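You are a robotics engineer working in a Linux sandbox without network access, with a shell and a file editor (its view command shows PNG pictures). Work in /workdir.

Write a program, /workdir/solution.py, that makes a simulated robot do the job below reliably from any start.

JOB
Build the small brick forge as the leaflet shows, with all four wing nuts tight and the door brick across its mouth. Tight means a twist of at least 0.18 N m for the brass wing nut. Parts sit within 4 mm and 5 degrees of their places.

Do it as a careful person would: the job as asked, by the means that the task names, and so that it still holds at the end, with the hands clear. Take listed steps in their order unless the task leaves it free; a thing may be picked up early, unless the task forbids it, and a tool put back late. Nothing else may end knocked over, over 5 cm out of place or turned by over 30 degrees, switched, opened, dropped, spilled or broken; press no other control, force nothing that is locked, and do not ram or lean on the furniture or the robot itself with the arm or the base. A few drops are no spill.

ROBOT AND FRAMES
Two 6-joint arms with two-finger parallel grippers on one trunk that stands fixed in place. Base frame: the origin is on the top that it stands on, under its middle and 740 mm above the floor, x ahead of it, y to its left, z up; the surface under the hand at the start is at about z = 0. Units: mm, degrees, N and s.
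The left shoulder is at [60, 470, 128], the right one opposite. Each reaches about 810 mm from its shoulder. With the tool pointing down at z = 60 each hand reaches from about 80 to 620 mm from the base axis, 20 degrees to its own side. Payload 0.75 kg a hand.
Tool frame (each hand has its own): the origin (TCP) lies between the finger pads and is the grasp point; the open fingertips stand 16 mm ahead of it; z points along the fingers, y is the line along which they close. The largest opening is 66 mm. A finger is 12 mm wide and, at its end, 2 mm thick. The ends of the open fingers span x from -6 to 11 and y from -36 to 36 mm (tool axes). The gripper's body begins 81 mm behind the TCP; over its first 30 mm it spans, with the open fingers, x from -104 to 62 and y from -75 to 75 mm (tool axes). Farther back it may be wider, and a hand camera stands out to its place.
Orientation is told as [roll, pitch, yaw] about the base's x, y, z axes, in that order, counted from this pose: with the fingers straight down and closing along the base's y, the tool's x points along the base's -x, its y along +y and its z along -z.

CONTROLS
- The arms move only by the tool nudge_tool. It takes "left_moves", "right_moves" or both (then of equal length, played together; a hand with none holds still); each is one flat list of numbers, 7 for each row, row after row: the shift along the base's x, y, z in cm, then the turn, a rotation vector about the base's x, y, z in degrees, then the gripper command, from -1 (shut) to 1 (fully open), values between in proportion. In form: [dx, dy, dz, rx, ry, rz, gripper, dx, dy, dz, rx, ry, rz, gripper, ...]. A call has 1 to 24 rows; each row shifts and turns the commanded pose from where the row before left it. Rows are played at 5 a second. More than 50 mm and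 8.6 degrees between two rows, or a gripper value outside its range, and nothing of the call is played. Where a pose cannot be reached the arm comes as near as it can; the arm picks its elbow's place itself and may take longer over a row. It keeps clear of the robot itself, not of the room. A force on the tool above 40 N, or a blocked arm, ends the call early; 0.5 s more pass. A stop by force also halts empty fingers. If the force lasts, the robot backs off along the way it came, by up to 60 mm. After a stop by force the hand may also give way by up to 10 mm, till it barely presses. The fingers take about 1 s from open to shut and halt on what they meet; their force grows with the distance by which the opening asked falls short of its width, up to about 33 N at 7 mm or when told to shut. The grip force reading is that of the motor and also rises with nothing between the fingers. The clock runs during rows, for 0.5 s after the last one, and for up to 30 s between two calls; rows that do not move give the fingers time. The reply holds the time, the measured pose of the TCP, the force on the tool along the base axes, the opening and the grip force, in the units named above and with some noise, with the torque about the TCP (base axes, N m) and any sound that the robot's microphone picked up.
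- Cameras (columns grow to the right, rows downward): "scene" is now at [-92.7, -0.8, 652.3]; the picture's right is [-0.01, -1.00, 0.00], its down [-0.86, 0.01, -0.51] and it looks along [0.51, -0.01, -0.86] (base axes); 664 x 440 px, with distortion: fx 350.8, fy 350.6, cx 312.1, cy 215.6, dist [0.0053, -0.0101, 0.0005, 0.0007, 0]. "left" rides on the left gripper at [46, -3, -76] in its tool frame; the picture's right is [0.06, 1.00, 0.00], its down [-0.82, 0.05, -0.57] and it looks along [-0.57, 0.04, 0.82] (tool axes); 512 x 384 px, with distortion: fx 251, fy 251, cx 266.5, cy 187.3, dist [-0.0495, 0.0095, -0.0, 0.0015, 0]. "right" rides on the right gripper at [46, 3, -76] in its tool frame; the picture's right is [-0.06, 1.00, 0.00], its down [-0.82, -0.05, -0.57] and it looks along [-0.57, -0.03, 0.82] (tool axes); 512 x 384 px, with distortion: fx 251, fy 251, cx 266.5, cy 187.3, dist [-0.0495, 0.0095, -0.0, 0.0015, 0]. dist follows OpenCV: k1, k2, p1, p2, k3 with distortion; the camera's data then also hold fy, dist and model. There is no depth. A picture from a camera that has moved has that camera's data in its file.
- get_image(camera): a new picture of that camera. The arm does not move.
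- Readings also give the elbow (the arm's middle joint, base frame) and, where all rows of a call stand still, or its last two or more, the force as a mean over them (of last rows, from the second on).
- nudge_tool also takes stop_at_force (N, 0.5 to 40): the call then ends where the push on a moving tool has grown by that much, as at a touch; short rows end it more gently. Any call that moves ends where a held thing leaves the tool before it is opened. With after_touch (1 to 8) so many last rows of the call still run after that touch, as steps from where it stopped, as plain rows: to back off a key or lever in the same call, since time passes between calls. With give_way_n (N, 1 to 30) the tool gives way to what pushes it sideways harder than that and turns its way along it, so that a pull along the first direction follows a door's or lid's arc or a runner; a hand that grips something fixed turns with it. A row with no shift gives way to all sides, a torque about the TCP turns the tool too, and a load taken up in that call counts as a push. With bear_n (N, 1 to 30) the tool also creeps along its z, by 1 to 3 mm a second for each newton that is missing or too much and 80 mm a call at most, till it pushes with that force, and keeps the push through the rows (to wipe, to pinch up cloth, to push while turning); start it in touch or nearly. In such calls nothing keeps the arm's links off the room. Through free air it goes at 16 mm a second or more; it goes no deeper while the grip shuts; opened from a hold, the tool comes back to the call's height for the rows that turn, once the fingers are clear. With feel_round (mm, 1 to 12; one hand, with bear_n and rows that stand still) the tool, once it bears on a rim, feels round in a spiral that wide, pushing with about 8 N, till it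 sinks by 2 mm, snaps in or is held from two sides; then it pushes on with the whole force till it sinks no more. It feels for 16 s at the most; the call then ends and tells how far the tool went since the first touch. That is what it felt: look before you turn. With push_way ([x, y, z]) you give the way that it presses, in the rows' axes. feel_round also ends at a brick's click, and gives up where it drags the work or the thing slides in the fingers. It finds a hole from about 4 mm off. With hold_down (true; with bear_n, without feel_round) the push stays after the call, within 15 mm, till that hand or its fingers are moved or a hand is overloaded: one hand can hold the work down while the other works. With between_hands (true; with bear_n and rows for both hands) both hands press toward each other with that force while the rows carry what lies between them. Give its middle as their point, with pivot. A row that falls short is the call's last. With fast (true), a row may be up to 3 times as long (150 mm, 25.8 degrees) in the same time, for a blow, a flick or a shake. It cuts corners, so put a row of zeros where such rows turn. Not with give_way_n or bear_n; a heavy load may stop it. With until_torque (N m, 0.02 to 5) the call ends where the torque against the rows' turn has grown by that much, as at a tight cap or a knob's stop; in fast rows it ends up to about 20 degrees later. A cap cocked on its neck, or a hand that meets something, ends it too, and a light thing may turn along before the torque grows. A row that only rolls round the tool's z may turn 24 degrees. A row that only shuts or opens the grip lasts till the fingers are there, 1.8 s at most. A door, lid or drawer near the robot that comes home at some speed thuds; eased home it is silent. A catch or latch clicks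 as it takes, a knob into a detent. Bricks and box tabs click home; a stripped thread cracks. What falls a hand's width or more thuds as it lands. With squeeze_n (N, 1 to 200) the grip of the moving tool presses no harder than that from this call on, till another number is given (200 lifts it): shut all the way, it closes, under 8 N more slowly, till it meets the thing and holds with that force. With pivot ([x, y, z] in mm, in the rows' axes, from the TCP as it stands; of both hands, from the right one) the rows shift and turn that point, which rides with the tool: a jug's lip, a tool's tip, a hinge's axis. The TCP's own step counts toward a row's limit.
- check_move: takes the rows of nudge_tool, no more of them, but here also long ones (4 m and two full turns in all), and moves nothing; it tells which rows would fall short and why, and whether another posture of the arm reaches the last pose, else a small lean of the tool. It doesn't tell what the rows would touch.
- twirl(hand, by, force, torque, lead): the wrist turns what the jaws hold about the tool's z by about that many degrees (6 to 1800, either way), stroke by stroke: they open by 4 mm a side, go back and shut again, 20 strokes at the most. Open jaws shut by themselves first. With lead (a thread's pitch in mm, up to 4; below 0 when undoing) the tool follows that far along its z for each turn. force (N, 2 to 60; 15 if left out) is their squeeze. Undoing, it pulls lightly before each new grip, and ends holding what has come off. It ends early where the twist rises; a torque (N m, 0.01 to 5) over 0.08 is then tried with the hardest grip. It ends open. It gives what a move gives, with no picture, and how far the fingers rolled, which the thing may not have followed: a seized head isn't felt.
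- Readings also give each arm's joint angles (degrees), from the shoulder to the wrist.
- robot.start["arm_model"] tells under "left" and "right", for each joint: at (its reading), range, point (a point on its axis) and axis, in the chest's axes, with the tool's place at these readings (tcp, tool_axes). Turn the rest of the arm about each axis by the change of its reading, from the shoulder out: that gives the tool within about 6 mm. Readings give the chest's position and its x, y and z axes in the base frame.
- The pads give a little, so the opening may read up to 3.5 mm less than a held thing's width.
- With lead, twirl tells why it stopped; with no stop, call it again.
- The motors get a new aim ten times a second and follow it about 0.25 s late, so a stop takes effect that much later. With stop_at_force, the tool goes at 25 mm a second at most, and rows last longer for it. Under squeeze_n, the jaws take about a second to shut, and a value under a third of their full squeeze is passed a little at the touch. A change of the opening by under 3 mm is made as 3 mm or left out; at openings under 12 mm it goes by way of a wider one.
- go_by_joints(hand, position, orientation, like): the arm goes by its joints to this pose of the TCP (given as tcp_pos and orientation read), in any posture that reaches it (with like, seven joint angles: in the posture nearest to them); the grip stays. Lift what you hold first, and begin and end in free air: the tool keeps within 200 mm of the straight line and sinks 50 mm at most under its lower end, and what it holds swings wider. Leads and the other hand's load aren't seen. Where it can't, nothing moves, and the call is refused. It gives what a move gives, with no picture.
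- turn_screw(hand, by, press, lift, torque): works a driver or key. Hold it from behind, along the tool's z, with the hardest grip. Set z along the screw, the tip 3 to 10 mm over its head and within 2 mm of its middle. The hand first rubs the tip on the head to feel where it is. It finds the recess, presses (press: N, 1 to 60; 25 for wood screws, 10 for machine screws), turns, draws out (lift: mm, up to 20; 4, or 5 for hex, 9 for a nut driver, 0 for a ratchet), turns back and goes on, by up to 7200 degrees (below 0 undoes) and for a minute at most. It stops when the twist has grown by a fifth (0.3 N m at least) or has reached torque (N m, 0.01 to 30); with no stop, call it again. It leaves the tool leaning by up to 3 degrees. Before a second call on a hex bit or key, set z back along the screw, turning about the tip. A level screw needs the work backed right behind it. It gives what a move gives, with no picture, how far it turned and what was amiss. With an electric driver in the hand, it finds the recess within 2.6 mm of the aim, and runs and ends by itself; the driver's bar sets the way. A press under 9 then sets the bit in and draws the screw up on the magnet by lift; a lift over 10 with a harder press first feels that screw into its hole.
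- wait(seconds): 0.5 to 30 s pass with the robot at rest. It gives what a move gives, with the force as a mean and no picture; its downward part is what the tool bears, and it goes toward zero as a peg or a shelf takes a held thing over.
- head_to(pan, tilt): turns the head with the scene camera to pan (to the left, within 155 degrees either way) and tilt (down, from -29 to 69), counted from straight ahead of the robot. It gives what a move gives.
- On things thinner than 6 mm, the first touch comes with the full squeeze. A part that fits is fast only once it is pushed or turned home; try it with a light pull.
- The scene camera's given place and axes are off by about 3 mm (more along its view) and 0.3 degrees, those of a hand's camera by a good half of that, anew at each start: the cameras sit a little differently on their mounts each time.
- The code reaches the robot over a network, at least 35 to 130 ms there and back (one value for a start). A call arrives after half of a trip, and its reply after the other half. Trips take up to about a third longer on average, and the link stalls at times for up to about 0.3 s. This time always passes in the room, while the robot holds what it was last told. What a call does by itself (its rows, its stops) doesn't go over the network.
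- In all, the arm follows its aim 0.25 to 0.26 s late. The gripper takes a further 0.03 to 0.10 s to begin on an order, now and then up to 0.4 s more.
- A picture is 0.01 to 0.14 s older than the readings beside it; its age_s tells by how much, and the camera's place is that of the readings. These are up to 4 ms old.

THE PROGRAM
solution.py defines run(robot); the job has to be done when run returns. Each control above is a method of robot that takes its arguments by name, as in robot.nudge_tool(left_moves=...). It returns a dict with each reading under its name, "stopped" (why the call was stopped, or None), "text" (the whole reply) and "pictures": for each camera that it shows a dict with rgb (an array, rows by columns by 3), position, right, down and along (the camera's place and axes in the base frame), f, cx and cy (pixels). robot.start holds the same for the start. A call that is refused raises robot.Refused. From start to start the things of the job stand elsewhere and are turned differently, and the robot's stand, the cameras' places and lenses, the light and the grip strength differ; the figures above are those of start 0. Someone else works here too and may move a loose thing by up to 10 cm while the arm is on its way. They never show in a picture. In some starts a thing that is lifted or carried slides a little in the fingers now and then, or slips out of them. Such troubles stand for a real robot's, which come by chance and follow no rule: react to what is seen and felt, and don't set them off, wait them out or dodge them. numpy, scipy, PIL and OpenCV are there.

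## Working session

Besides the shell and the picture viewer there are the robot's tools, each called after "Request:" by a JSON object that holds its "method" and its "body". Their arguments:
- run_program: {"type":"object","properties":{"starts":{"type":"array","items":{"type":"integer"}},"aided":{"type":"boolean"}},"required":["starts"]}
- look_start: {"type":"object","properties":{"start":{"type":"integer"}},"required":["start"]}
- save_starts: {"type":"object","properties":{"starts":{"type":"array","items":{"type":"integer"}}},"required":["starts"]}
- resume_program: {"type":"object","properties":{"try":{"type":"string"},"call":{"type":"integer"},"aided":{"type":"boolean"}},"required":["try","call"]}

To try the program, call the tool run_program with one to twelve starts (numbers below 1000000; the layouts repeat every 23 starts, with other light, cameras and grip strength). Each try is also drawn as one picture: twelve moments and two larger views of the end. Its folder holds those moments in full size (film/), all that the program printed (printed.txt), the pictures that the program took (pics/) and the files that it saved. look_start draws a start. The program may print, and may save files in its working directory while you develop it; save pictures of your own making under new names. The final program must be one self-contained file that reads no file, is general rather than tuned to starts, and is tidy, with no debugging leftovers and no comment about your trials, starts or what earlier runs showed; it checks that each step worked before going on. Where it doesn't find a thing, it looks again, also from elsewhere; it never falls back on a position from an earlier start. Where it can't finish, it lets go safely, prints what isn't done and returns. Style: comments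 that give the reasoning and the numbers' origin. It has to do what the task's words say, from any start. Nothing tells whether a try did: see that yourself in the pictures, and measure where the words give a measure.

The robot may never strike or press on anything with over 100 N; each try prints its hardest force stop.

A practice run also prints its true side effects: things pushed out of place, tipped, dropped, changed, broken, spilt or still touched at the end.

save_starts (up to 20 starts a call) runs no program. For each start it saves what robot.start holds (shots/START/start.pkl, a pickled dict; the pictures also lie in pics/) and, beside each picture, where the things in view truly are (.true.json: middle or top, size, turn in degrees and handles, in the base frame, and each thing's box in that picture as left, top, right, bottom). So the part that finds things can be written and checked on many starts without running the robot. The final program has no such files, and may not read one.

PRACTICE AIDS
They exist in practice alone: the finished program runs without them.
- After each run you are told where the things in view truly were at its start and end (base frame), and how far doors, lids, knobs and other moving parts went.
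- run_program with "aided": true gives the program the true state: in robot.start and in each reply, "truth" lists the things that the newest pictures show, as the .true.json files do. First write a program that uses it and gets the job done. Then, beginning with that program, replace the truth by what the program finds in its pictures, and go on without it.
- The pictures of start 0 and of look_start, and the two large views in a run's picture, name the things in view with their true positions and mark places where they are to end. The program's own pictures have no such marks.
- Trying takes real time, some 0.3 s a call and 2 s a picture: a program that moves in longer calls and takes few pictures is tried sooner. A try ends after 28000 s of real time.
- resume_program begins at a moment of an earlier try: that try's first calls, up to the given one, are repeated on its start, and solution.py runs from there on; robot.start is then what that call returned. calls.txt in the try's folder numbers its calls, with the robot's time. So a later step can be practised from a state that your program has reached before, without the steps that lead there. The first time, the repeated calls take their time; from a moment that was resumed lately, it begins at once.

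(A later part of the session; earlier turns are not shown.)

Request:
{"method": "run_program", "body": {"starts": [0], "aided": true}}

```text
start 0: the program ran to its end; ended at 22 s after 22 calls; force stops 0; side effects: none; picture: runs/004_start0/film.png
truly, at the start (base frame, mm): forge base middle [196.0, -31.0, 74.0], turned -88.0 degrees; wall brick middle [240.0, 113.0, 16.0], turned -97.0 degrees; wall brick middle [260.0, 190.0, 16.0], turned -88.0 degrees; wall brick middle [319.0, 255.0, 16.0], turned -85.0 degrees; wall brick middle [265.0, 444.0, 16.0], turned -4.0 degrees; short brick middle [526.0, 230.0, 16.0], turned -132.0 degrees; roof brick middle [180.0, -245.0, 16.0], turned -89.0 degrees; clamp strap middle [234.0, -445.0, 15.0], turned 32.0 degrees; short brick middle [391.0, -128.0, 16.0], turned 66.0 degrees; roof brick middle [320.0, -291.0, 16.0], turned -85.0 degrees; clamp strap middle [264.0, -493.0, 15.0], turned 32.0 degrees; burner brick middle [429.0, -271.0, 28.0], turned -82.0 degrees; gas burner middle [202.0, 317.0, 74.0], turned -74.0 degrees; door brick middle [359.0, 24.0, 37.0], turned -97.0 degrees; brass wing nut middle [248.0, -334.0, 5.0], turned 109.0 degrees; brass wing nut middle [519.0, -554.0, 5.0], turned 168.0 degrees
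truly, at the end (base frame, mm): forge base middle [196.0, -31.0, 74.0], turned -88.0 degrees; wall brick middle [240.0, 113.0, 16.0], turned -97.0 degrees; wall brick middle [260.0, 190.0, 16.0], turned -88.0 degrees; wall brick middle [319.0, 255.0, 16.0], turned -85.0 degrees; wall brick middle [265.0, 444.0, 16.0], turned -4.0 degrees; short brick middle [526.0, 230.0, 16.0], turned -132.0 degrees; roof brick middle [180.0, -245.0, 16.0], turned -89.0 degrees; clamp strap middle [234.0, -445.0, 15.0], turned 32.0 degrees; short brick middle [391.0, -128.0, 16.0], turned 66.0 degrees; roof brick middle [320.0, -291.0, 16.0], turned -85.0 degrees; clamp strap middle [264.0, -493.0, 15.0], turned 32.0 degrees; burner brick middle [429.0, -271.0, 28.0], turned -82.0 degrees; gas burner middle [202.0, 317.0, 74.0], turned -74.0 degrees; door brick middle [359.0, 24.0, 37.0], turned -97.0 degrees; brass wing nut middle [248.0, -334.0, 5.0], turned 109.0 degrees; brass wing nut middle [519.0, -554.0, 5.0], turned 168.0 degrees
0, 0.1, 0.2]
left_contact_force: [2.8, -2.1, 1.3]
left_mean force: [2.1, -2.33, 1.0]
left_wrist_torque: [-0.07, -0.08, 0.01]
left_width: 66.0
left_grasp_force: 0.0
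left_joint angles: [42.1, -17.4, 0.0, 94.0, 0.1, 103.5, 42.2]
left_elbow: [35.0, 492.0, 432.1]
right_tcp_pos: [411.4, -44.2, 124.7]
right_orientation: [-0.8, -24.0, 0.7]
right_contact_force: [8.2, 14.2, 0.9]
right_mean force: [8.58, 14.05, 0.71]
right_wrist_torque: [-0.17, 0.16, -0.1]
right_width: 66.0
right_grasp_force: 0.0
right_joint angles: [57.7, 31.9, 0.0, 66.5, -21.7, 70.2, 62.6]
right_elbow: [172.0, -292.8, 351.1]
right joints allow a turn about the tool's z of: [110.0, -230.0]
chest position: [-0.0, -0.1, 128.0]
chest axes: [[1.0, 0.0, 0.0], [0.0, 1.0, 0.0], [0.0, 0.0, 1.0]]
head pan, tilt: [0.0, 39.9] []
time_s: 20.3
left_tcp_pos: [251.7, 296.8, 302.0]
left_orientation: [0.0, 0.1, 0.2]
left_contact_force: [0.8, -2.3, -0.1]
left_mean force: [2.11, -2.35, 1.05]
left_wrist_torque: [-0.06, -0.1, 0.0]
left_width: 66.0
left_grasp_force: 0.0
left_joint angles: [42.1, -17.4, 0.0, 94.0, 0.1, 103.5, 42.2]
left_elbow: [35.0, 492.0, 432.1]
right_tcp_pos: [411.2, -123.8, 128.0]
right_orientation: [-0.4, -24.1, 0.3]
right_contact_force: [7.0, 9.4, 0.1]
right_mean force: [7.04, 9.43, 0.27]
right_wrist_torque: [-0.15, 0.15, -0.14]
right_width: 66.0
right_grasp_force: 0.1
right_joint angles: [52.2, 18.4, 0.0, 87.7, -21.8, 60.6, 60.4]
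right_elbow: [153.0, -351.0, 394.0]
right joints allow a turn about the tool's z of: [110.0, -230.0]
chest position: [-0.0, -0.1, 128.0]
chest axes: [[1.0, 0.0, 0.0], [0.0, 1.0, 0.0], [0.0, 0.0, 1.0]]
head pan, tilt: [0.0, 39.9] []
time_s: 21.9
left_tcp_pos: [251.6, 296.8, 302.0]
left_orientation: [0.0, 0.1, 0.2]
left_contact_force: [2.5, -2.0, 0.8]
left_mean force: [1.91, -1.77, 0.78]
left_wrist_torque: [-0.03, -0.09, 0.04]
left_width: 66.0
left_grasp_force: 0.0
left_joint angles: [42.1, -17.5, 0.0, 94.0, 0.1, 103.6, 42.2]
left_elbow: [35.0, 492.0, 432.1]
right_tcp_pos: [413.2, -203.8, 131.9]
right_orientation: [-0.1, -24.2, 0.1]
right_contact_force: [7.0, 6.9, 0.5]
right_mean force: [6.83, 7.13, 0.38]
right_wrist_torque: [-0.21, 0.1, -0.07]
right_width: 66.0
right_grasp_force: 0.2
right_joint angles: [44.4, 7.6, 0.0, 102.5, -20.7, 54.0, 54.2]
right_elbow: [129.9, -401.0, 417.9]
right joints allow a turn about the tool's z of: [120.0, -230.0]
chest position: [-0.0, -0.1, 128.0]
chest axes: [[1.0, 0.0, 0.0], [0.0, 1.0, 0.0], [0.0, 0.0, 1.0]]
head pan, tilt: [0.0, 39.9] []
```

```bash
cd /workdir; ls -R runs/004_start0; grep -v -E "^left_|chest|head pan" runs/004_start0/printed.txt | head -150; cat runs/004_start0/calls.txt | cut -c1-200
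```

```text
runs/004_start0:
calls.txt
film
film.png
pics
printed.txt
solution.py

runs/004_start0/film:
00_0s.png
01_0s.png
02_6s.png
03_6s.png
04_6s.png
05_6s.png
06_12s.png
07_12s.png
08_19s.png
09_19s.png
10_22s.png
11_22s.png

runs/004_start0/pics:
000_left.json
000_left.png
000_right.json
000_right.png
000_scene.json
000_scene.png
005_scene.json
005_scene.png
007_right.json
007_right.png
009_right.json
009_right.png
012_right.json
012_right.png
014_right.json
014_right.png
016_right.json
016_right.png
018_right.json
018_right.png
021_right.json
021_right.png
023_right.json
023_right.png
025_right.json
025_right.png
time_s: 2.2
right_tcp_pos: [277.0, -78.5, 265.6]
right_orientation: [-0.8, 0.3, 0.2]
right_contact_force: [-0.3, -1.1, -1.2]
right_mean force: [-0.35, -0.4, -0.49]
right_wrist_torque: [0.09, -0.05, -0.03]
right_width: 66.0
right_grasp_force: 0.0
right_joint angles: [61.0, 20.5, 0.0, 54.6, 0.0, 105.8, 60.7]
right_elbow: [138.0, -329.1, 388.0]
left joints allow a turn about the tool's z of: [210.0, -130.0]
time_s: 4.7
right_tcp_pos: [251.5, -297.0, 303.9]
right_orientation: [0.4, 0.0, 0.0]
right_contact_force: [4.6, 5.3, 4.4]
right_mean force: [4.52, 4.12, 4.03]
right_wrist_torque: [0.14, -0.21, -0.05]
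right_width: 66.0
right_grasp_force: 0.1
right_joint angles: [41.8, -17.6, 0.0, 93.8, 0.4, 103.5, 41.9]
right_elbow: [35.3, -492.9, 431.9]
right joints allow a turn about the tool's z of: [130.0, -210.0]
time_s: 6.0
right_tcp_pos: [251.4, -297.2, 303.8]
right_orientation: [0.4, 0.0, 0.0]
right_contact_force: [5.2, 5.0, 4.0]
right_wrist_torque: [0.1, -0.21, -0.05]
right_width: 66.0
right_grasp_force: 0.1
right_joint angles: [41.8, -17.7, 0.0, 93.9, 0.4, 103.5, 41.9]
right_elbow: [34.0, -492.9, 432.0]
time_s: 8.8
right_tcp_pos: [433.1, -42.4, 263.5]
right_orientation: [0.1, -24.5, 0.4]
right_contact_force: [-2.9, -5.1, -2.3]
right_wrist_torque: [0.14, -0.07, 0.1]
right_width: 66.0
right_grasp_force: 0.0
right_joint angles: [55.8, 45.6, 0.0, 14.5, -20.5, 104.4, 47.4]
right_elbow: [204.0, -257.9, 296.0]
right hand out of reach, approached as far as the arm can: row 11 (row 11: the arm is stretched; short by 5.0 mm and 0.0 degrees)
right joints allow a turn about the tool's z of: [130.0, -220.0]
time_s: 10.6
right_tcp_pos: [434.5, -121.2, 256.9]
right_orientation: [-0.5, -24.0, 0.3]
right_contact_force: [10.3, 11.8, 4.5]
right_mean force: [8.84, 11.08, 5.33]
right_wrist_torque: [-0.22, 0.13, -0.12]
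right_width: 66.0
right_grasp_force: 0.0
right_joint angles: [50.0, 20.6, 0.0, 59.6, -18.5, 84.5, 49.1]
right_elbow: [163.1, -347.0, 388.0]
right joints allow a turn about the tool's z of: [120.0, -220.0]
time_s: 12.2
right_tcp_pos: [432.6, -201.0, 261.2]
right_orientation: [-0.1, -24.0, 0.2]
right_contact_force: [8.9, 8.3, 5.5]
right_mean force: [7.95, 7.86, 4.5]
right_wrist_torque: [-0.21, 0.13, -0.09]
right_width: 66.0
right_grasp_force: 0.0
right_joint angles: [42.7, 7.4, 0.0, 77.6, -16.4, 77.4, 43.5]
right_elbow: [131.9, -403.9, 417.9]
right joints allow a turn about the tool's z of: [130.0, -210.0]
time_s: 13.8
right_tcp_pos: [431.2, -202.7, 194.1]
right_orientation: [0.2, -24.2, 0.3]
right_contact_force: [5.7, 5.7, 3.1]
right_mean force: [5.86, 5.73, 2.85]
right_wrist_torque: [-0.13, 0.22, -0.1]
right_width: 66.0
right_grasp_force: 0.0
right_joint angles: [42.6, 7.1, 0.0, 90.9, -17.6, 64.5, 47.4]
right_elbow: [131.0, -404.9, 418.1]
right joints allow a turn about the tool's z of: [120.0, -220.0]
time_s: 15.4
right_tcp_pos: [429.3, -124.8, 195.7]
right_orientation: [0.3, -24.5, 0.4]
right_contact_force: [-6.4, -8.2, -5.2]
right_mean force: [-6.43, -7.65, -3.84]
right_wrist_torque: [0.26, -0.15, 0.09]
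right_width: 66.0
right_grasp_force: 0.0
right_joint angles: [50.2, 17.7, 0.0, 75.9, -19.3, 70.9, 53.5]
right_elbow: [155.1, -356.0, 396.1]
right joints allow a turn about the tool's z of: [120.0, -220.0]
time_s: 17.0
right_tcp_pos: [429.0, -45.5, 193.9]
right_orientation: [0.2, -24.5, 0.5]
right_contact_force: [-8.6, -13.8, -5.0]
right_mean force: [-7.19, -11.26, -4.48]
right_wrist_torque: [0.28, -0.06, 0.1]
right_width: 66.0
right_grasp_force: 0.0
right_joint angles: [55.9, 32.7, 0.0, 52.1, -20.1, 81.2, 55.9]
right_elbow: [179.0, -294.0, 347.9]
right joints allow a turn about the tool's z of: [120.0, -230.0]
time_s: 18.6
right_tcp_pos: [411.4, -44.2, 124.7]
right_orientation: [-0.8, -24.0, 0.7]
right_contact_force: [8.2, 14.2, 0.9]
right_mean force: [8.58, 14.05, 0.71]
right_wrist_torque: [-0.17, 0.16, -0.1]
right_width: 66.0
right_grasp_force: 0.0
right_joint angles: [57.7, 31.9, 0.0, 66.5, -21.7, 70.2, 62.6]
right_elbow: [172.0, -292.8, 351.1]
right joints allow a turn about the tool's z of: [110.0, -230.0]
time_s: 20.3
right_tcp_pos: [411.2, -123.8, 128.0]
right_orientation: [-0.4, -24.1, 0.3]
right_contact_force: [7.0, 9.4, 0.1]
right_mean force: [7.04, 9.43, 0.27]
right_wrist_torque: [-0.15, 0.15, -0.14]
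right_width: 66.0
right_grasp_force: 0.1
right_joint angles: [52.2, 18.4, 0.0, 87.7, -21.8, 60.6, 60.4]
right_elbow: [153.0, -351.0, 394.0]
right joints allow a turn about the tool's z of: [110.0, -230.0]
time_s: 21.9
right_tcp_pos: [413.2, -203.8, 131.9]
right_orientation: [-0.1, -24.2, 0.1]
right_contact_force: [7.0, 6.9, 0.5]
right_mean force: [6.83, 7.13, 0.38]
right_wrist_torque: [-0.21, 0.1, -0.07]
right_width: 66.0
right_grasp_force: 0.2
right_joint angles: [44.4, 7.6, 0.0, 102.5, -20.7, 54.0, 54.2]
right_elbow: [129.9, -401.0, 417.9]
right joints allow a turn about the tool's z of: [120.0, -230.0]
1 2.2 s nudge_tool
2 4.7 s nudge_tool
3 6.0 s head_to
4 6.0 s get_image
5 8.8 s nudge_tool
6 8.9 s get_image
7 10.6 s nudge_tool
8 10.7 s get_image
9 12.2 s nudge_tool
10 12.3 s get_image
11 13.8 s nudge_tool
12 13.9 s get_image
13 15.4 s nudge_tool
14 15.5 s get_image
15 17.0 s nudge_tool
16 17.1 s get_image
17 18.6 s nudge_tool
18 18.7 s get_image
19 20.3 s nudge_tool
20 20.3 s get_image
21 21.9 s nudge_tool
22 21.9 s get_image
```

View /workdir/runs/004_start0/film.png

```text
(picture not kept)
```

```bash
cd /workdir; python3 -c "
import cv2,numpy as np
ims=[cv2.imread(f'runs/004_start0/pics/{n:03d}_right.png')[::-1,::-1] for n in [7,9,12,18,16,14,21,23,25]]
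cv2.imwrite('tmp/m.png',np.vstack([np.hstack(ims[i*3:i*3+3]) for i in range(3)]))
"
```

```text
(no output)
```

View /workdir/tmp/m.png

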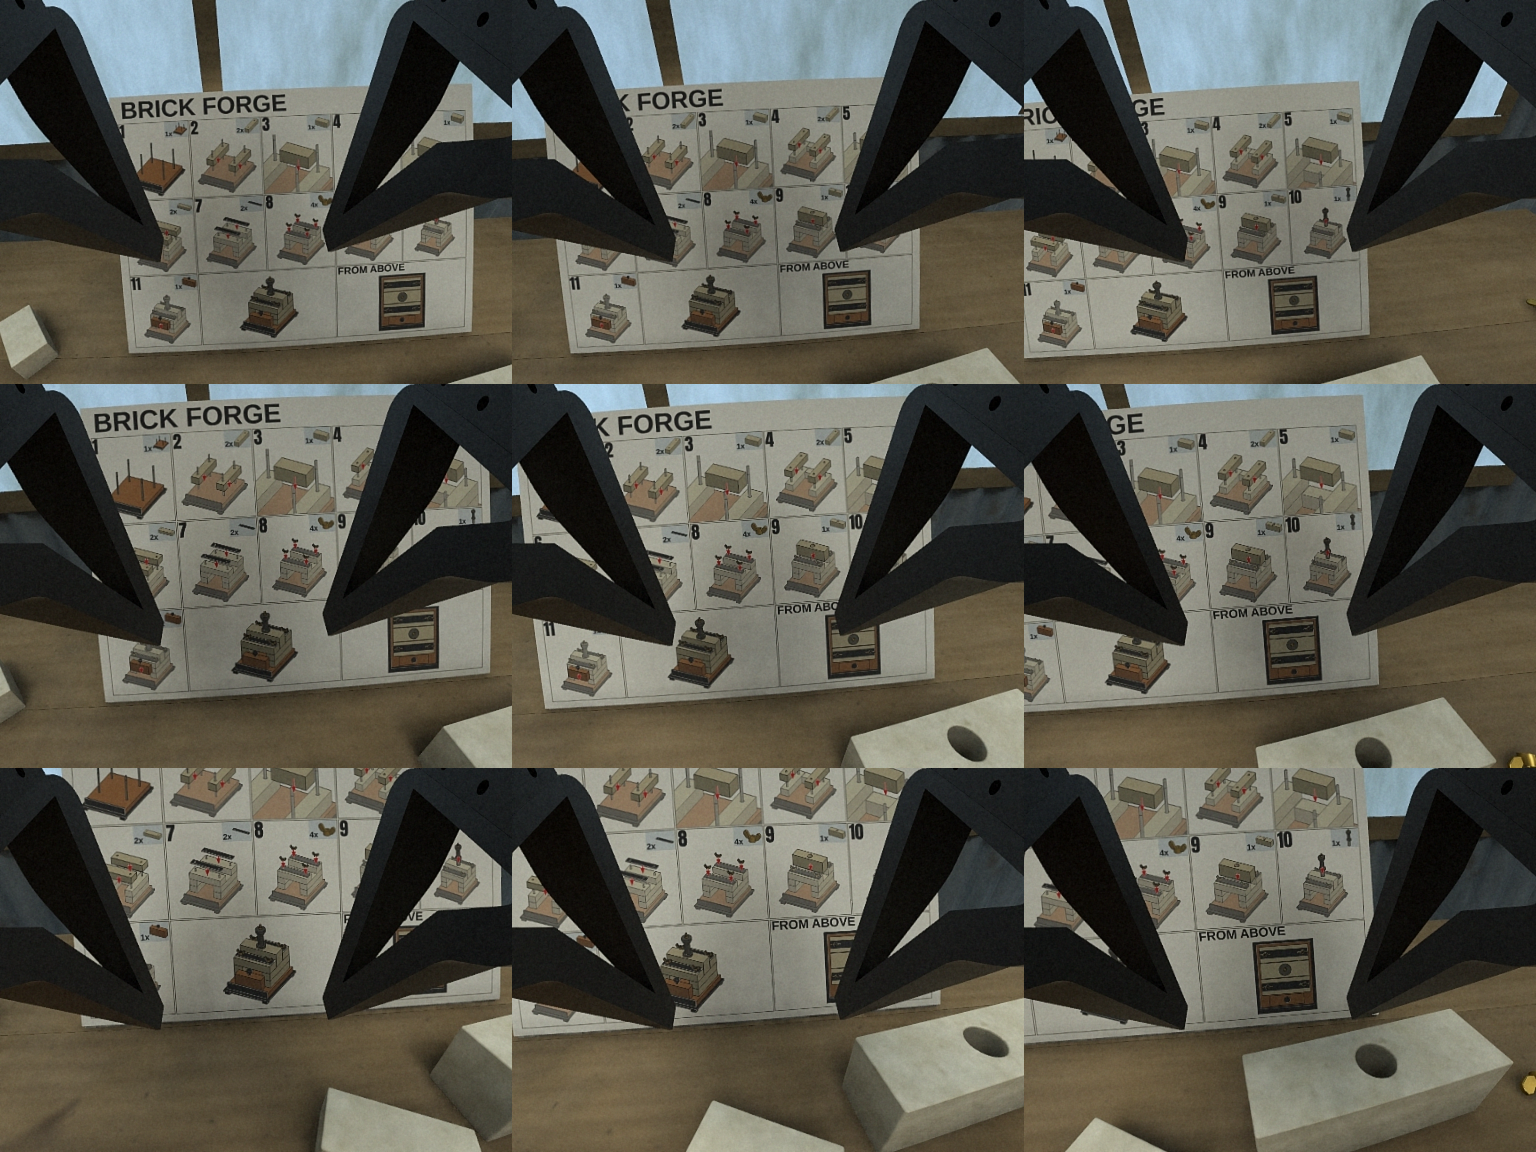

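```bash
cd /workdir; python3 -c "
import pickle,cv2
import numpy as np
for k in range(2):
    ims=[pickle.load(open(f'shots/{s}/start.pkl','rb'))['pictures']['scene']['rgb'][:,:,::-1] for s in range(k*12+2,k*12+14)]
    cv2.imwrite(f'tmp/m{k}.png',np.vstack([np.hstack(ims[i*3:i*3+3]) for i in range(4)]))
for s in range(26):
    d=pickle.load(open(f'shots/{s}/start.pkl','rb'))
    p=d['pictures']
    print(s,d['head pan, tilt'],p['scene']['position'],p['scene']['f'],p['scene']['rgb'].shape,p['left']['f'],p['left']['cx'],p['left']['cy'],p['right']['f'],p['left']['dist'],d['left_tcp_pos'],d['right_tcp_pos'],d['arm_model']['left']['point'][1])
"
```

```text
0 [-0.7, 59.4] [-92.7  -0.8 652.3] 350.8 (440, 664, 3) 251.0 266.5 187.3 251.0 [-0.0495  0.0095 -0.      0.0015  0.    ] [309.9, 169.0, 230.3] [277.0, -78.4, 265.6] [60.0, 470.0, 0.0]
1 [-6.4, 60.2] [-94.1  -7.4 651.3] 344.7 (440, 664, 3) 251.0 266.5 187.3 251.0 [-0.0495  0.0095 -0.      0.0015  0.    ] [320.3, 149.3, 284.2] [332.4, -118.4, 261.2] [60.0, 470.0, 0.0]
2 [10.3, 56.2] [-90.3  12.6 656.1] 349.8 (440, 664, 3) 251.0 266.5 187.3 251.0 [-0.0495  0.0095 -0.      0.0015  0.    ] [283.9, 307.2, 345.6] [395.7, -470.3, 203.5] [60.0, 470.0, 0.0]
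3 [0.1, 53.4] [-8.630e+01  1.000e-01  6.597e+02] 293.1 (440, 664, 3) 251.0 266.5 187.3 251.0 [-0.0495  0.0095 -0.      0.0015  0.    ] [332.5, 308.3, 286.5] [394.8, -609.1, 216.3] [60.0, 470.0, 0.0]
4 [-4.2, 61.3] [-95.1  -4.8 650. ] 314.1 (440, 664, 3) 251.0 266.5 187.3 251.0 [-0.0495  0.0095 -0.      0.0015  0.    ] [302.0, 183.5, 253.4] [278.0, -74.6, 263.3] [60.0, 470.0, 0.0]
5 [-1.5, 60.7] [-94.1  -1.7 650.8] 288.0 (440, 664, 3) 251.0 266.5 187.3 251.0 [-0.0495  0.0095 -0.      0.0015  0.    ] [344.4, 236.3, 229.1] [344.7, -75.2, 228.0] [60.0, 470.0, 0.0]
6 [4.6, 57.7] [-91.    5.5 654.3] 302.5 (440, 664, 3) 251.0 266.5 187.3 251.0 [-0.0495  0.0095 -0.      0.0015  0.    ] [291.5, 200.0, 293.9] [339.5, -93.6, 228.1] [60.0, 470.0, 0.0]
7 [0.7, 52.9] [-85.8   0.9 660.2] 278.2 (440, 664, 3) 251.0 266.5 187.3 251.0 [-0.0495  0.0095 -0.      0.0015  0.    ] [281.3, 214.2, 308.0] [284.8, -48.2, 253.0] [60.0, 470.0, 0.0]
8 [8.7, 59.6] [-93.7  10.1 652. ] 366.4 (440, 664, 3) 251.0 266.5 187.3 251.0 [-0.0495  0.0095 -0.      0.0015  0.    ] [256.7, 330.8, 347.7] [395.4, -469.9, 203.4] [60.0, 470.0, 0.0]
9 [0.5, 56.7] [-89.6   0.7 655.5] 350.6 (440, 664, 3) 251.0 266.5 187.3 251.0 [-0.0495  0.0095 -0.      0.0015  0.    ] [327.9, 130.5, 228.9] [396.1, -471.1, 224.5] [60.0, 470.0, 0.0]
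10 [6.2, 65.2] [-99.9   6.5 645.8] 293.8 (440, 664, 3) 251.0 266.5 187.3 251.0 [-0.0495  0.0095 -0.      0.0015  0.    ] [355.4, 339.0, 266.6] [395.5, -469.9, 203.5] [60.0, 470.0, 0.0]
11 [-0.7, 60.8] [-94.3  -0.8 650.6] 355.4 (440, 664, 3) 251.0 266.5 187.3 251.0 [-0.0495  0.0095 -0.      0.0015  0.    ] [303.5, 288.9, 329.8] [395.4, -469.1, 203.4] [60.0, 470.0, 0.0]
12 [-10.7, 64.2] [-99.4 -11.5 646.9] 282.0 (440, 664, 3) 251.0 266.5 187.3 251.0 [-0.0495  0.0095 -0.      0.0015  0.    ] [363.1, 206.1, 229.3] [348.5, -57.7, 227.8] [60.0, 470.0, 0.0]
13 [-3.0, 62.8] [-96.7  -3.3 648.4] 283.9 (440, 664, 3) 251.0 266.5 187.3 251.0 [-0.0495  0.0095 -0.      0.0015  0.    ] [326.4, 261.3, 261.1] [348.6, -54.7, 227.9] [60.0, 470.0, 0.0]
14 [3.7, 57.4] [-90.6   4.5 654.6] 334.4 (440, 664, 3) 251.0 266.5 187.3 251.0 [-0.0495  0.0095 -0.      0.0015  0.    ] [305.1, 474.1, 345.7] [395.4, -470.9, 203.4] [60.0, 470.0, 0.0]
15 [-0.2, 53.7] [-8.660e+01 -2.000e-01  6.592e+02] 314.4 (440, 664, 3) 251.0 266.5 187.3 251.0 [-0.0495  0.0095 -0.      0.0015  0.    ] [313.8, 162.0, 229.8] [346.1, -67.3, 228.7] [60.0, 470.0, 0.0]
16 [-6.0, 59.7] [-93.5  -7.  651.9] 296.7 (440, 664, 3) 251.0 266.5 187.3 251.0 [-0.0495  0.0095 -0.      0.0015  0.    ] [276.9, 220.3, 300.2] [347.7, -62.7, 228.0] [60.0, 470.0, 0.0]
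17 [-10.7, 67.9] [-103.9  -10.5  643. ] 292.2 (440, 664, 3) 251.0 266.5 187.3 251.0 [-0.0495  0.0095 -0.      0.0015  0.    ] [378.1, 281.7, 260.6] [337.7, -100.2, 228.1] [60.0, 470.0, 0.0]
18 [-7.5, 54.0] [-87.5  -9.6 658.8] 295.0 (440, 664, 3) 251.0 266.5 187.3 251.0 [-0.0495  0.0095 -0.      0.0015  0.    ] [316.5, 155.6, 228.8] [325.5, -136.0, 228.6] [60.0, 470.0, 0.0]
19 [-4.4, 58.6] [-91.9  -5.1 653.2] 355.2 (440, 664, 3) 251.0 266.5 187.3 251.0 [-0.0495  0.0095 -0.      0.0015  0.    ] [280.6, 66.1, 274.5] [293.9, -195.1, 263.6] [60.0, 470.0, 0.0]
20 [-5.4, 65.6] [-100.3   -5.6  645.4] 328.8 (440, 664, 3) 251.0 266.5 187.3 251.0 [-0.0495  0.0095 -0.      0.0015  0.    ] [363.5, 205.3, 229.2] [335.2, -107.0, 228.6] [60.0, 470.0, 0.0]
21 [-7.2, 57.7] [-91.3  -8.7 654.3] 341.3 (440, 664, 3) 251.0 266.5 187.3 251.0 [-0.0495  0.0095 -0.      0.0015  0.    ] [346.2, 65.6, 227.8] [310.3, -167.3, 229.2] [60.0, 470.0, 0.0]
22 [-2.5, 58.8] [-92.1  -2.9 652.9] 359.7 (440, 664, 3) 251.0 266.5 187.3 251.0 [-0.0495  0.0095 -0.      0.0015  0.    ] [312.1, 166.1, 272.4] [320.2, -147.7, 228.8] [60.0, 470.0, 0.0]
23 [-1.8, 63.5] [-97.5  -2.  647.6] 353.8 (440, 664, 3) 251.0 266.5 187.3 251.0 [-0.0495  0.0095 -0.      0.0015  0.    ] [346.0, 234.0, 252.6] [328.6, -126.4, 229.3] [60.0, 470.0, 0.0]
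24 [-11.6, 63.4] [-98.7 -12.6 647.7] 303.4 (440, 664, 3) 251.0 266.5 187.3 251.0 [-0.0495  0.0095 -0.      0.0015  0.    ] [269.8, 102.2, 283.3] [327.7, -129.9, 228.4] [60.0, 470.0, 0.0]
25 [10.7, 53.6] [-87.7  13.6 659.4] 353.3 (440, 664, 3) 251.0 266.5 187.3 251.0 [-0.0495  0.0095 -0.      0.0015  0.    ] [353.8, 466.7, 315.7] [395.5, -470.1, 203.7] [60.0, 470.0, 0.0]
```

View /workdir/tmp/m0.png

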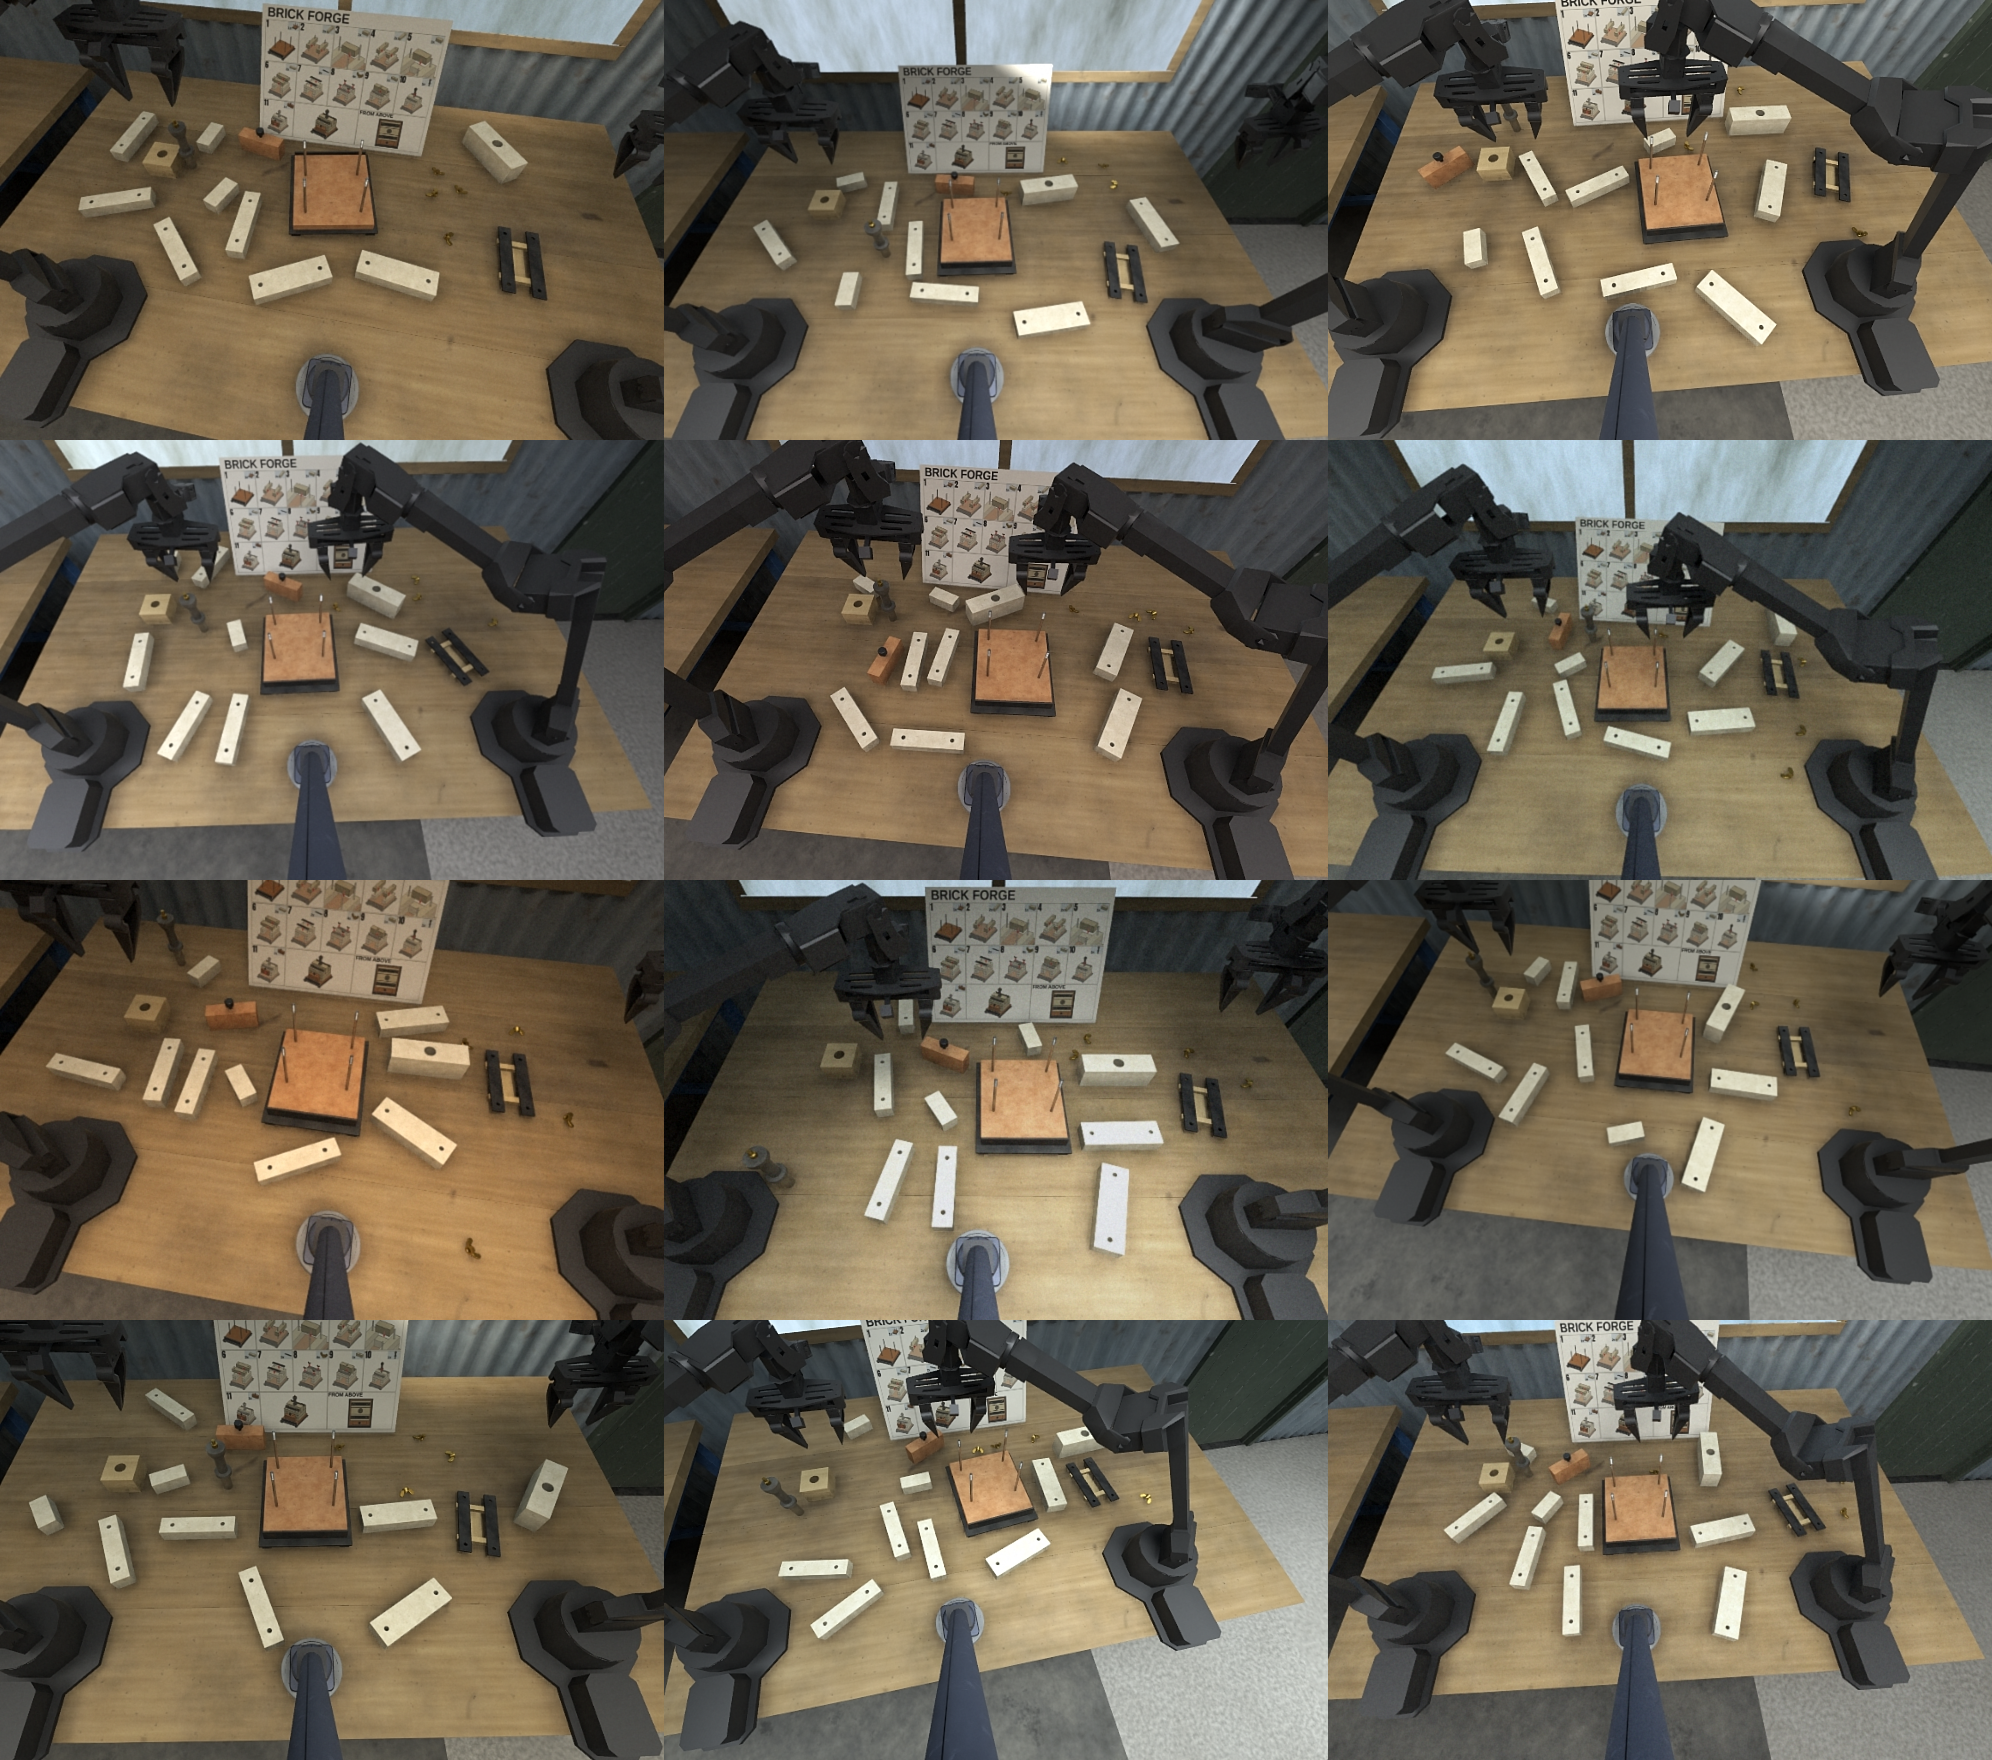

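```bash
cd /workdir; mkdir -p dev src; cat > dev/tools.py <<'E'
import json,pickle,cv2,numpy as np
from scipy.spatial.transform import Rotation as Rot
np.set_printoptions(precision=2,suppress=True,linewidth=170)
class Cam:
    def __init__(s,d):
        s.p=np.array(d['position'],float)
        R=np.array([d['right'],d['down'],d['along']],float).T
        u,_,v=np.linalg.svd(R); s.R=u@v
        s.K=np.array([[d['f'],0,d['cx']],[0,d['fy'],d['cy']],[0,0,1.]]); s.dist=np.array(d['dist'],float)
        s.rgb=d.get('rgb')
    def proj(s,P):
        P=np.atleast_2d(np.array(P,float)); Q=(P-s.p)@s.R
        return cv2.projectPoints(Q,np.zeros(3),np.zeros(3),s.K,s.dist)[0][:,0]
    def ray(s,uv):
        uv=np.atleast_2d(np.array(uv,float))
        n=cv2.undistortPoints(uv[:,None],s.K,s.dist)[:,0]
        return np.c_[n,np.ones(len(n))]@s.R.T
    def onz(s,uv,z):
        r=s.ray(uv); return s.p+r*((z-s.p[2])/r[:,2])[:,None]
def load(path):
    d=json.load(open(path+'.json')); d['rgb']=cv2.imread(path+'.png')[:,:,::-1].copy(); return Cam(d)
def start(n): return pickle.load(open(f'/workdir/shots/{n}/start.pkl','rb'))
def truth(n):
    seen={}
    for c in ['scene','left','right']:
        for t in json.load(open(f'/workdir/shots/{n}/pics/000_{c}.true.json'))['things']: seen[(t['name'],tuple(t['centre']))]=t
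    return list(seen.values())
def montage(ims,cols,path,scale=1):
    ims=[cv2.resize(i,None,fx=scale,fy=scale,interpolation=cv2.INTER_CUBIC) if scale!=1 else i for i in ims]
    H=max(i.shape[0] for i in ims);W=max(i.shape[1] for i in ims)
    rows=(len(ims)+cols-1)//cols
    out=np.zeros((rows*H,cols*W,3),np.uint8)
    for k,i in enumerate(ims): out[k//cols*H:k//cols*H+i.shape[0],k%cols*W:k%cols*W+i.shape[1]]=i
    cv2.imwrite(path,out[:,:,::-1])
E
cd dev; python3 -c "
from tools import *
c=Cam(start(0)['pictures']['scene'])
f=lambda *a:np.array(a).reshape(-1,2)/2.4-0.3
print('leaflet foot',c.onz(f(647,333,1057,328),0))
print('mast',c.onz(f(750,783,680,855,822,855),0))
for z in (28,32,36): print('rods',z,c.onz(f(714,635,865,628,709,521,851,516),z))
print('tips',c.onz(f(708,571,882,565,705,448,864,443),148))
print('floor',c.onz(f(683,711,908,702,679,490,874,485),32))
print('block',c.onz(f(313,388,388,387,375,435,294,435),50))
c=Cam(start(2)['pictures']['scene'])
print('leaflet foot',c.onz(f(625,325,1013,374),0))
print('tips',c.onz(f(731,433,880,433,731,341,869,340),148))
print('floor',c.onz(f(704,540,897,541,708,372,878,372),32))
"
```

```text
leaflet foot [[ 517.7    98.33    0.  ]
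 [ 519.35 -327.1     0.  ]]
mast [[ 59.95  -2.77   0.  ]
 [  9.27  48.79   0.  ]
 [  8.09 -54.48   0.  ]]
rods 28 [[169.1   24.54  28.  ]
 [173.7  -96.12  28.  ]
 [274.49  29.86  28.  ]
 [278.03 -92.6   28.  ]]
rods 32 [[167.42  24.38  32.  ]
 [171.99 -95.51  32.  ]
 [272.13  29.66  32.  ]
 [275.66 -92.01  32.  ]]
rods 36 [[165.74  24.22  36.  ]
 [170.29 -94.9   36.  ]
 [269.78  29.47  36.  ]
 [273.28 -91.42  36.  ]]
tips [[164.97  24.14 148.  ]
 [168.12 -93.   148.  ]
 [266.    27.69 148.  ]
 [269.08 -89.07 148.  ]]
floor [[ 106.18   47.16   32.  ]
 [ 111.19 -123.1    32.  ]
 [ 303.89   56.27   32.  ]
 [ 307.03 -114.48   32.  ]]
block [[407.35 393.24  50.  ]
 [407.65 324.73  50.  ]
 [353.33 324.96  50.  ]
 [354.25 396.6   50.  ]]
leaflet foot [[ 571.13  273.65    0.  ]
 [ 572.74 -150.96    0.  ]]
tips [[320.32 102.03 148.  ]
 [341.08 -12.46 148.  ]
 [419.24 121.28 148.  ]
 [441.26   6.29 148.  ]]
floor [[290.56 122.62  32.  ]
 [319.83 -44.34  32.  ]
 [488.23 160.6   32.  ]
 [518.89  -8.7   32.  ]]
```

```bash
cd /workdir; cat > dev/xlib.py <<'E'
import numpy as np, pickle, time
from scipy.spatial.transform import Rotation as Rot
np.set_printoptions(precision=2,suppress=True,linewidth=170)
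R0=np.diag([-1.,1,-1])
def rpy(*o): return Rot.from_euler('xyz',o,degrees=True).as_matrix()@R0
def tool(yaw,pitch=0,roll=0):
    return Rot.from_euler('z',yaw,degrees=True).as_matrix()@rpy(roll,pitch,0)
class X:
    def __init__(s,robot):
        s.robot=robot; s.r=robot.start; s.log=[('start',{},robot.start)]; s.g={'left':1,'right':1}
    def call(s,name,**k):
        t=time.time()
        r=getattr(s.robot,name)(**k); s.log.append((name,k,r))
        if 'left_tcp_pos' in r: s.r=r
        extra=[l for l in r['text'].split('\n') if not l.startswith(('left_','right_','chest','head pan','time_s')) and 'allow a turn' not in l]
        if extra or r['stopped']: print('   ',len(s.log)-1,name,r['stopped'],extra)
        return r
    def pose(s,h): return np.array(s.r[h+'_tcp_pos']),rpy(*s.r[h+'_orientation'])
    def go(s,h,p,R,g=None,step=35,**k):
        if g is not None: s.g[h]=g
        p0,Ra=s.pose(h)
        d=np.array(p,float)-p0; w=Rot.from_matrix(R@Ra.T).as_rotvec(degrees=True)
        n=int(max(np.linalg.norm(d)/step,np.linalg.norm(w)/8))+1
        row=[float(x) for x in [*(d/n/10),*(w/n),s.g[h]]]
        while n>22:
            s.call('nudge_tool',**{h+'_moves':row*22},**k); n-=22
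        r=s.call('nudge_tool',**{h+'_moves':row*n+[0,0,0,0,0,0,s.g[h]]*2},**k)
        print(len(s.log)-1,h,np.array(p),'->',r[h+'_tcp_pos'],r[h+'_orientation'],'F',r[h+'_contact_force'],'w',r[h+'_width'],r[h+'_joint angles'])
        return r
    def pic(s,c): return s.call('get_image',camera=c)
    def save(s):
        pickle.dump(s.log,open('log.pkl','wb'))
E
cat > dev/x1.py <<'E'
def run(robot):
    x=X(robot)
    try:
        x.go('left',[250,300,300],tool(0))
        x.go('right',[300,-200,260],tool(0))
        # leaflet
        for p in [(500,-200,200),(500,-120,200),(490,-60,200),(490,-60,140),(490,-140,140),(490,-220,140),(490,-220,95),(490,-120,95)]:
            x.go('right',p,tool(0,-25)); x.pic('right')
        x.go('right',[400,-200,230],tool(0))
        for p,R in [((330,-31,215),tool(180-0.1,0)),]:
            pass
        # base
        for p,R in [((120,-31,230),tool(0,20)),((150,-31,190),tool(0,10)),((210,-90,185),tool(0,0)),((200,-170,170),tool(90,0)),((200,-200,110),tool(90,-20))]:
            x.go('right',p,R); x.pic('right')
        x.go('right',[200,-200,200],tool(45))
        # roof brick, nuts, straps
        for p,R in [((160,-245,90),tool(0,10)),((235,-334,45),tool(0,0)),((240,-334,30),tool(0,0)),((248,-340,35),tool(90,0)),((248,-330,35),tool(-60,0)),((240,-470,70),tool(32,0)),((240,-470,60),tool(-58,0)),((400,-271,120),tool(0,10)),((400,-271,230),tool(0,10))]:
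            x.go('right',p,R); x.pic('right')
        x.go('right',[300,-300,250],tool(0))
        # left: wall brick, burner, door
        x.go('left',[240,190,250],tool(0))
        for p,R in [((240,190,90),tool(0,15)),((260,170,80),tool(90,0)),((280,170,200),tool(0,0)),((310,60,190),tool(0,0)),((340,90,120),tool(-70,0)),((300,190,220),tool(0,0)),((200,230,220),tool(90,0)),((200,210,140),tool(90,-15)),((200,210,250),tool(45,0))]:
            x.go('left',p,R); x.pic('left')
        # grippers seen by one another
        x.go('left',[250,120,290],tool(-90,-50))
        for yaw in (0,90,-90):
            x.go('right',[250,-120,250],tool(yaw)); x.pic('left'); x.pic('scene')
    finally: x.save()
E
cat dev/xlib.py dev/x1.py > solution.py
```

```text
(no output)
```

Request:
{"method": "run_program", "body": {"starts": [0], "aided": true}}

```text
start 0: the program ran to its end; ended at 100 s after 79 calls; force stops 0; side effects: none; picture: runs/005_start0/film.png
truly, at the start (base frame, mm): forge base middle [196.0, -31.0, 74.0], turned -88.0 degrees; wall brick middle [240.0, 113.0, 16.0], turned -97.0 degrees; wall brick middle [260.0, 190.0, 16.0], turned -88.0 degrees; wall brick middle [319.0, 255.0, 16.0], turned -85.0 degrees; wall brick middle [265.0, 444.0, 16.0], turned -4.0 degrees; short brick middle [526.0, 230.0, 16.0], turned -132.0 degrees; roof brick middle [180.0, -245.0, 16.0], turned -89.0 degrees; clamp strap middle [234.0, -445.0, 15.0], turned 32.0 degrees; short brick middle [391.0, -128.0, 16.0], turned 66.0 degrees; roof brick middle [320.0, -291.0, 16.0], turned -85.0 degrees; clamp strap middle [264.0, -493.0, 15.0], turned 32.0 degrees; burner brick middle [429.0, -271.0, 28.0], turned -82.0 degrees; gas burner middle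 [202.0, 317.0, 74.0], turned -74.0 degrees; door brick middle [359.0, 24.0, 37.0], turned -97.0 degrees; brass wing nut middle [248.0, -334.0, 5.0], turned 109.0 degrees; brass wing nut middle [519.0, -554.0, 5.0], turned 168.0 degrees
truly, at the end (base frame, mm): forge base middle [196.0, -31.0, 74.0], turned -88.0 degrees; wall brick middle [240.0, 113.0, 16.0], turned -97.0 degrees; wall brick middle [260.0, 190.0, 16.0], turned -88.0 degrees; wall brick middle [319.0, 255.0, 16.0], turned -85.0 degrees; wall brick middle [265.0, 444.0, 16.0], turned -4.0 degrees; short brick middle [526.0, 230.0, 16.0], turned -132.0 degrees; roof brick middle [179.0, -248.0, 16.0], turned -93.0 degrees; clamp strap middle [234.0, -445.0, 15.0], turned 32.0 degrees; short brick middle [391.0, -128.0, 16.0], turned 66.0 degrees; roof brick middle [320.0, -291.0, 16.0], turned -85.0 degrees; clamp strap middle [264.0, -493.0, 15.0], turned 32.0 degrees; burner brick middle [429.0, -271.0, 28.0], turned -82.0 degrees; gas burner middle [202.0, 317.0, 74.0], turned -74.0 degrees; door brick middle [359.0, 24.0, 37.0], turned -97.0 degrees; brass wing nut middle [248.0, -334.0, 5.0], turned 109.0 degrees; brass wing nut middle [519.0, -554.0, 5.0], turned 168.0 degrees
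 -300  250] -> [300.7, -299.0, 258.8] [0.3, -0.8, 0.1] F [7.9, 4.1, 4.4] w 66.0 [35.5, -12.5, 0.0, 97.8, -0.1, 93.9, 35.3]
50 left [240 190 250] -> [239.1, 194.1, 247.7] [0.2, 0.1, -0.2] F [-3.4, 6.2, -3.3] w 66.0 [57.1, -5.6, 0.0, 92.7, 0.0, 93.1, 56.8]
51 left [240 190  90] -> [240.5, 189.2, 95.0] [-0.5, 13.9, -0.1] F [0.4, -0.9, 4.0] w 66.0 [50.7, 6.1, 0.0, 109.9, 11.6, 72.9, 46.3]
    52 get_image None ['taken']
53 left [260 170  80] -> [258.7, 172.1, 76.8] [0.3, -0.6, 90.0] F [-3.6, 7.5, -0.6] w 66.0 [56.4, 7.0, 0.0, 111.2, -0.1, 62.3, 146.3]
    54 get_image None ['taken']
55 left [280 170 200] -> [280.2, 166.8, 194.0] [0.7, 1.7, 0.1] F [-1.9, 2.0, -4.1] w 66.0 [53.5, 4.2, 0.0, 91.3, 1.0, 86.0, 53.5]
    56 get_image None ['taken']
57 left [310  60 190] -> [311.5, 61.1, 192.7] [-0.4, -0.4, -0.2] F [-6.7, 11.0, -4.6] w 66.0 [58.5, 24.5, 0.0, 62.5, -0.1, 92.6, 58.2]
    58 get_image None ['taken']
59 left [340  90 120] -> [339.4, 88.8, 124.6] [-1.2, 0.0, -69.8] F [-0.3, 0.1, 1.9] w 66.0 [53.3, 24.5, 0.0, 75.5, 1.1, 80.4, -16.8]
    60 get_image None ['taken']
61 left [300 190 220] -> [302.1, 186.6, 216.0] [1.3, 0.7, -0.1] F [5.5, -8.2, 2.9] w 66.0 [49.7, 3.5, 0.0, 88.1, -0.3, 89.9, 49.5]
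    62 get_image None ['taken']
63 left [200 230 220] -> [200.7, 231.1, 223.1] [-0.6, -2.1, 89.9] F [3.3, -6.5, 2.0] w 66.0 [60.6, -14.4, 0.0, 106.5, -1.5, 89.5, 150.4]
    64 get_image None ['taken']
65 left [200 210 140] -> [199.5, 211.1, 144.3] [-0.3, -13.9, 90.3] F [0.6, -1.1, 4.1] w 66.0 [65.6, -1.6, 0.0, 109.3, -5.9, 84.9, 157.0]
    66 get_image None ['taken']
67 left [200 210 250] -> [198.5, 210.6, 240.9] [1.4, -1.0, 44.8] F [0.2, -0.3, -4.8] w 66.0 [62.3, -11.3, 0.0, 100.1, -0.5, 92.9, 107.0]
    68 get_image None ['taken']
69 left [250 120 290] -> [250.2, 121.7, 290.5] [-2.7, -48.1, -89.1] F [-4.1, 4.2, -3.2] w 66.0 [45.4, -14.8, 0.0, 106.6, 40.0, 58.3, -57.3]
70 right [ 250 -120  250] -> [248.4, -121.4, 247.2] [-0.2, -0.7, 0.1] F [-3.4, -8.8, -5.1] w 66.0 [62.0, 7.3, 0.0, 77.2, -0.7, 95.3, 61.7]
    71 get_image None ['taken']
    72 get_image None ['taken']
73 right [ 250 -120  250] -> [249.2, -118.6, 250.8] [1.2, 0.6, 89.8] F [-5.7, -7.5, -5.5] w 66.0 [61.3, 8.8, 0.0, 74.5, 0.8, 97.8, -28.4]
    74 get_image None ['taken']
    75 get_image None ['taken']
77 right [ 250 -120  250] -> [250.0, -121.1, 251.2] [-0.9, -1.7, -89.7] F [-2.7, -3.6, -2.3] w 66.0 [61.4, 9.0, 0.0, 74.1, 0.0, 98.7, 151.1]
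    78 get_image None ['taken']
    79 get_image None ['taken']
```

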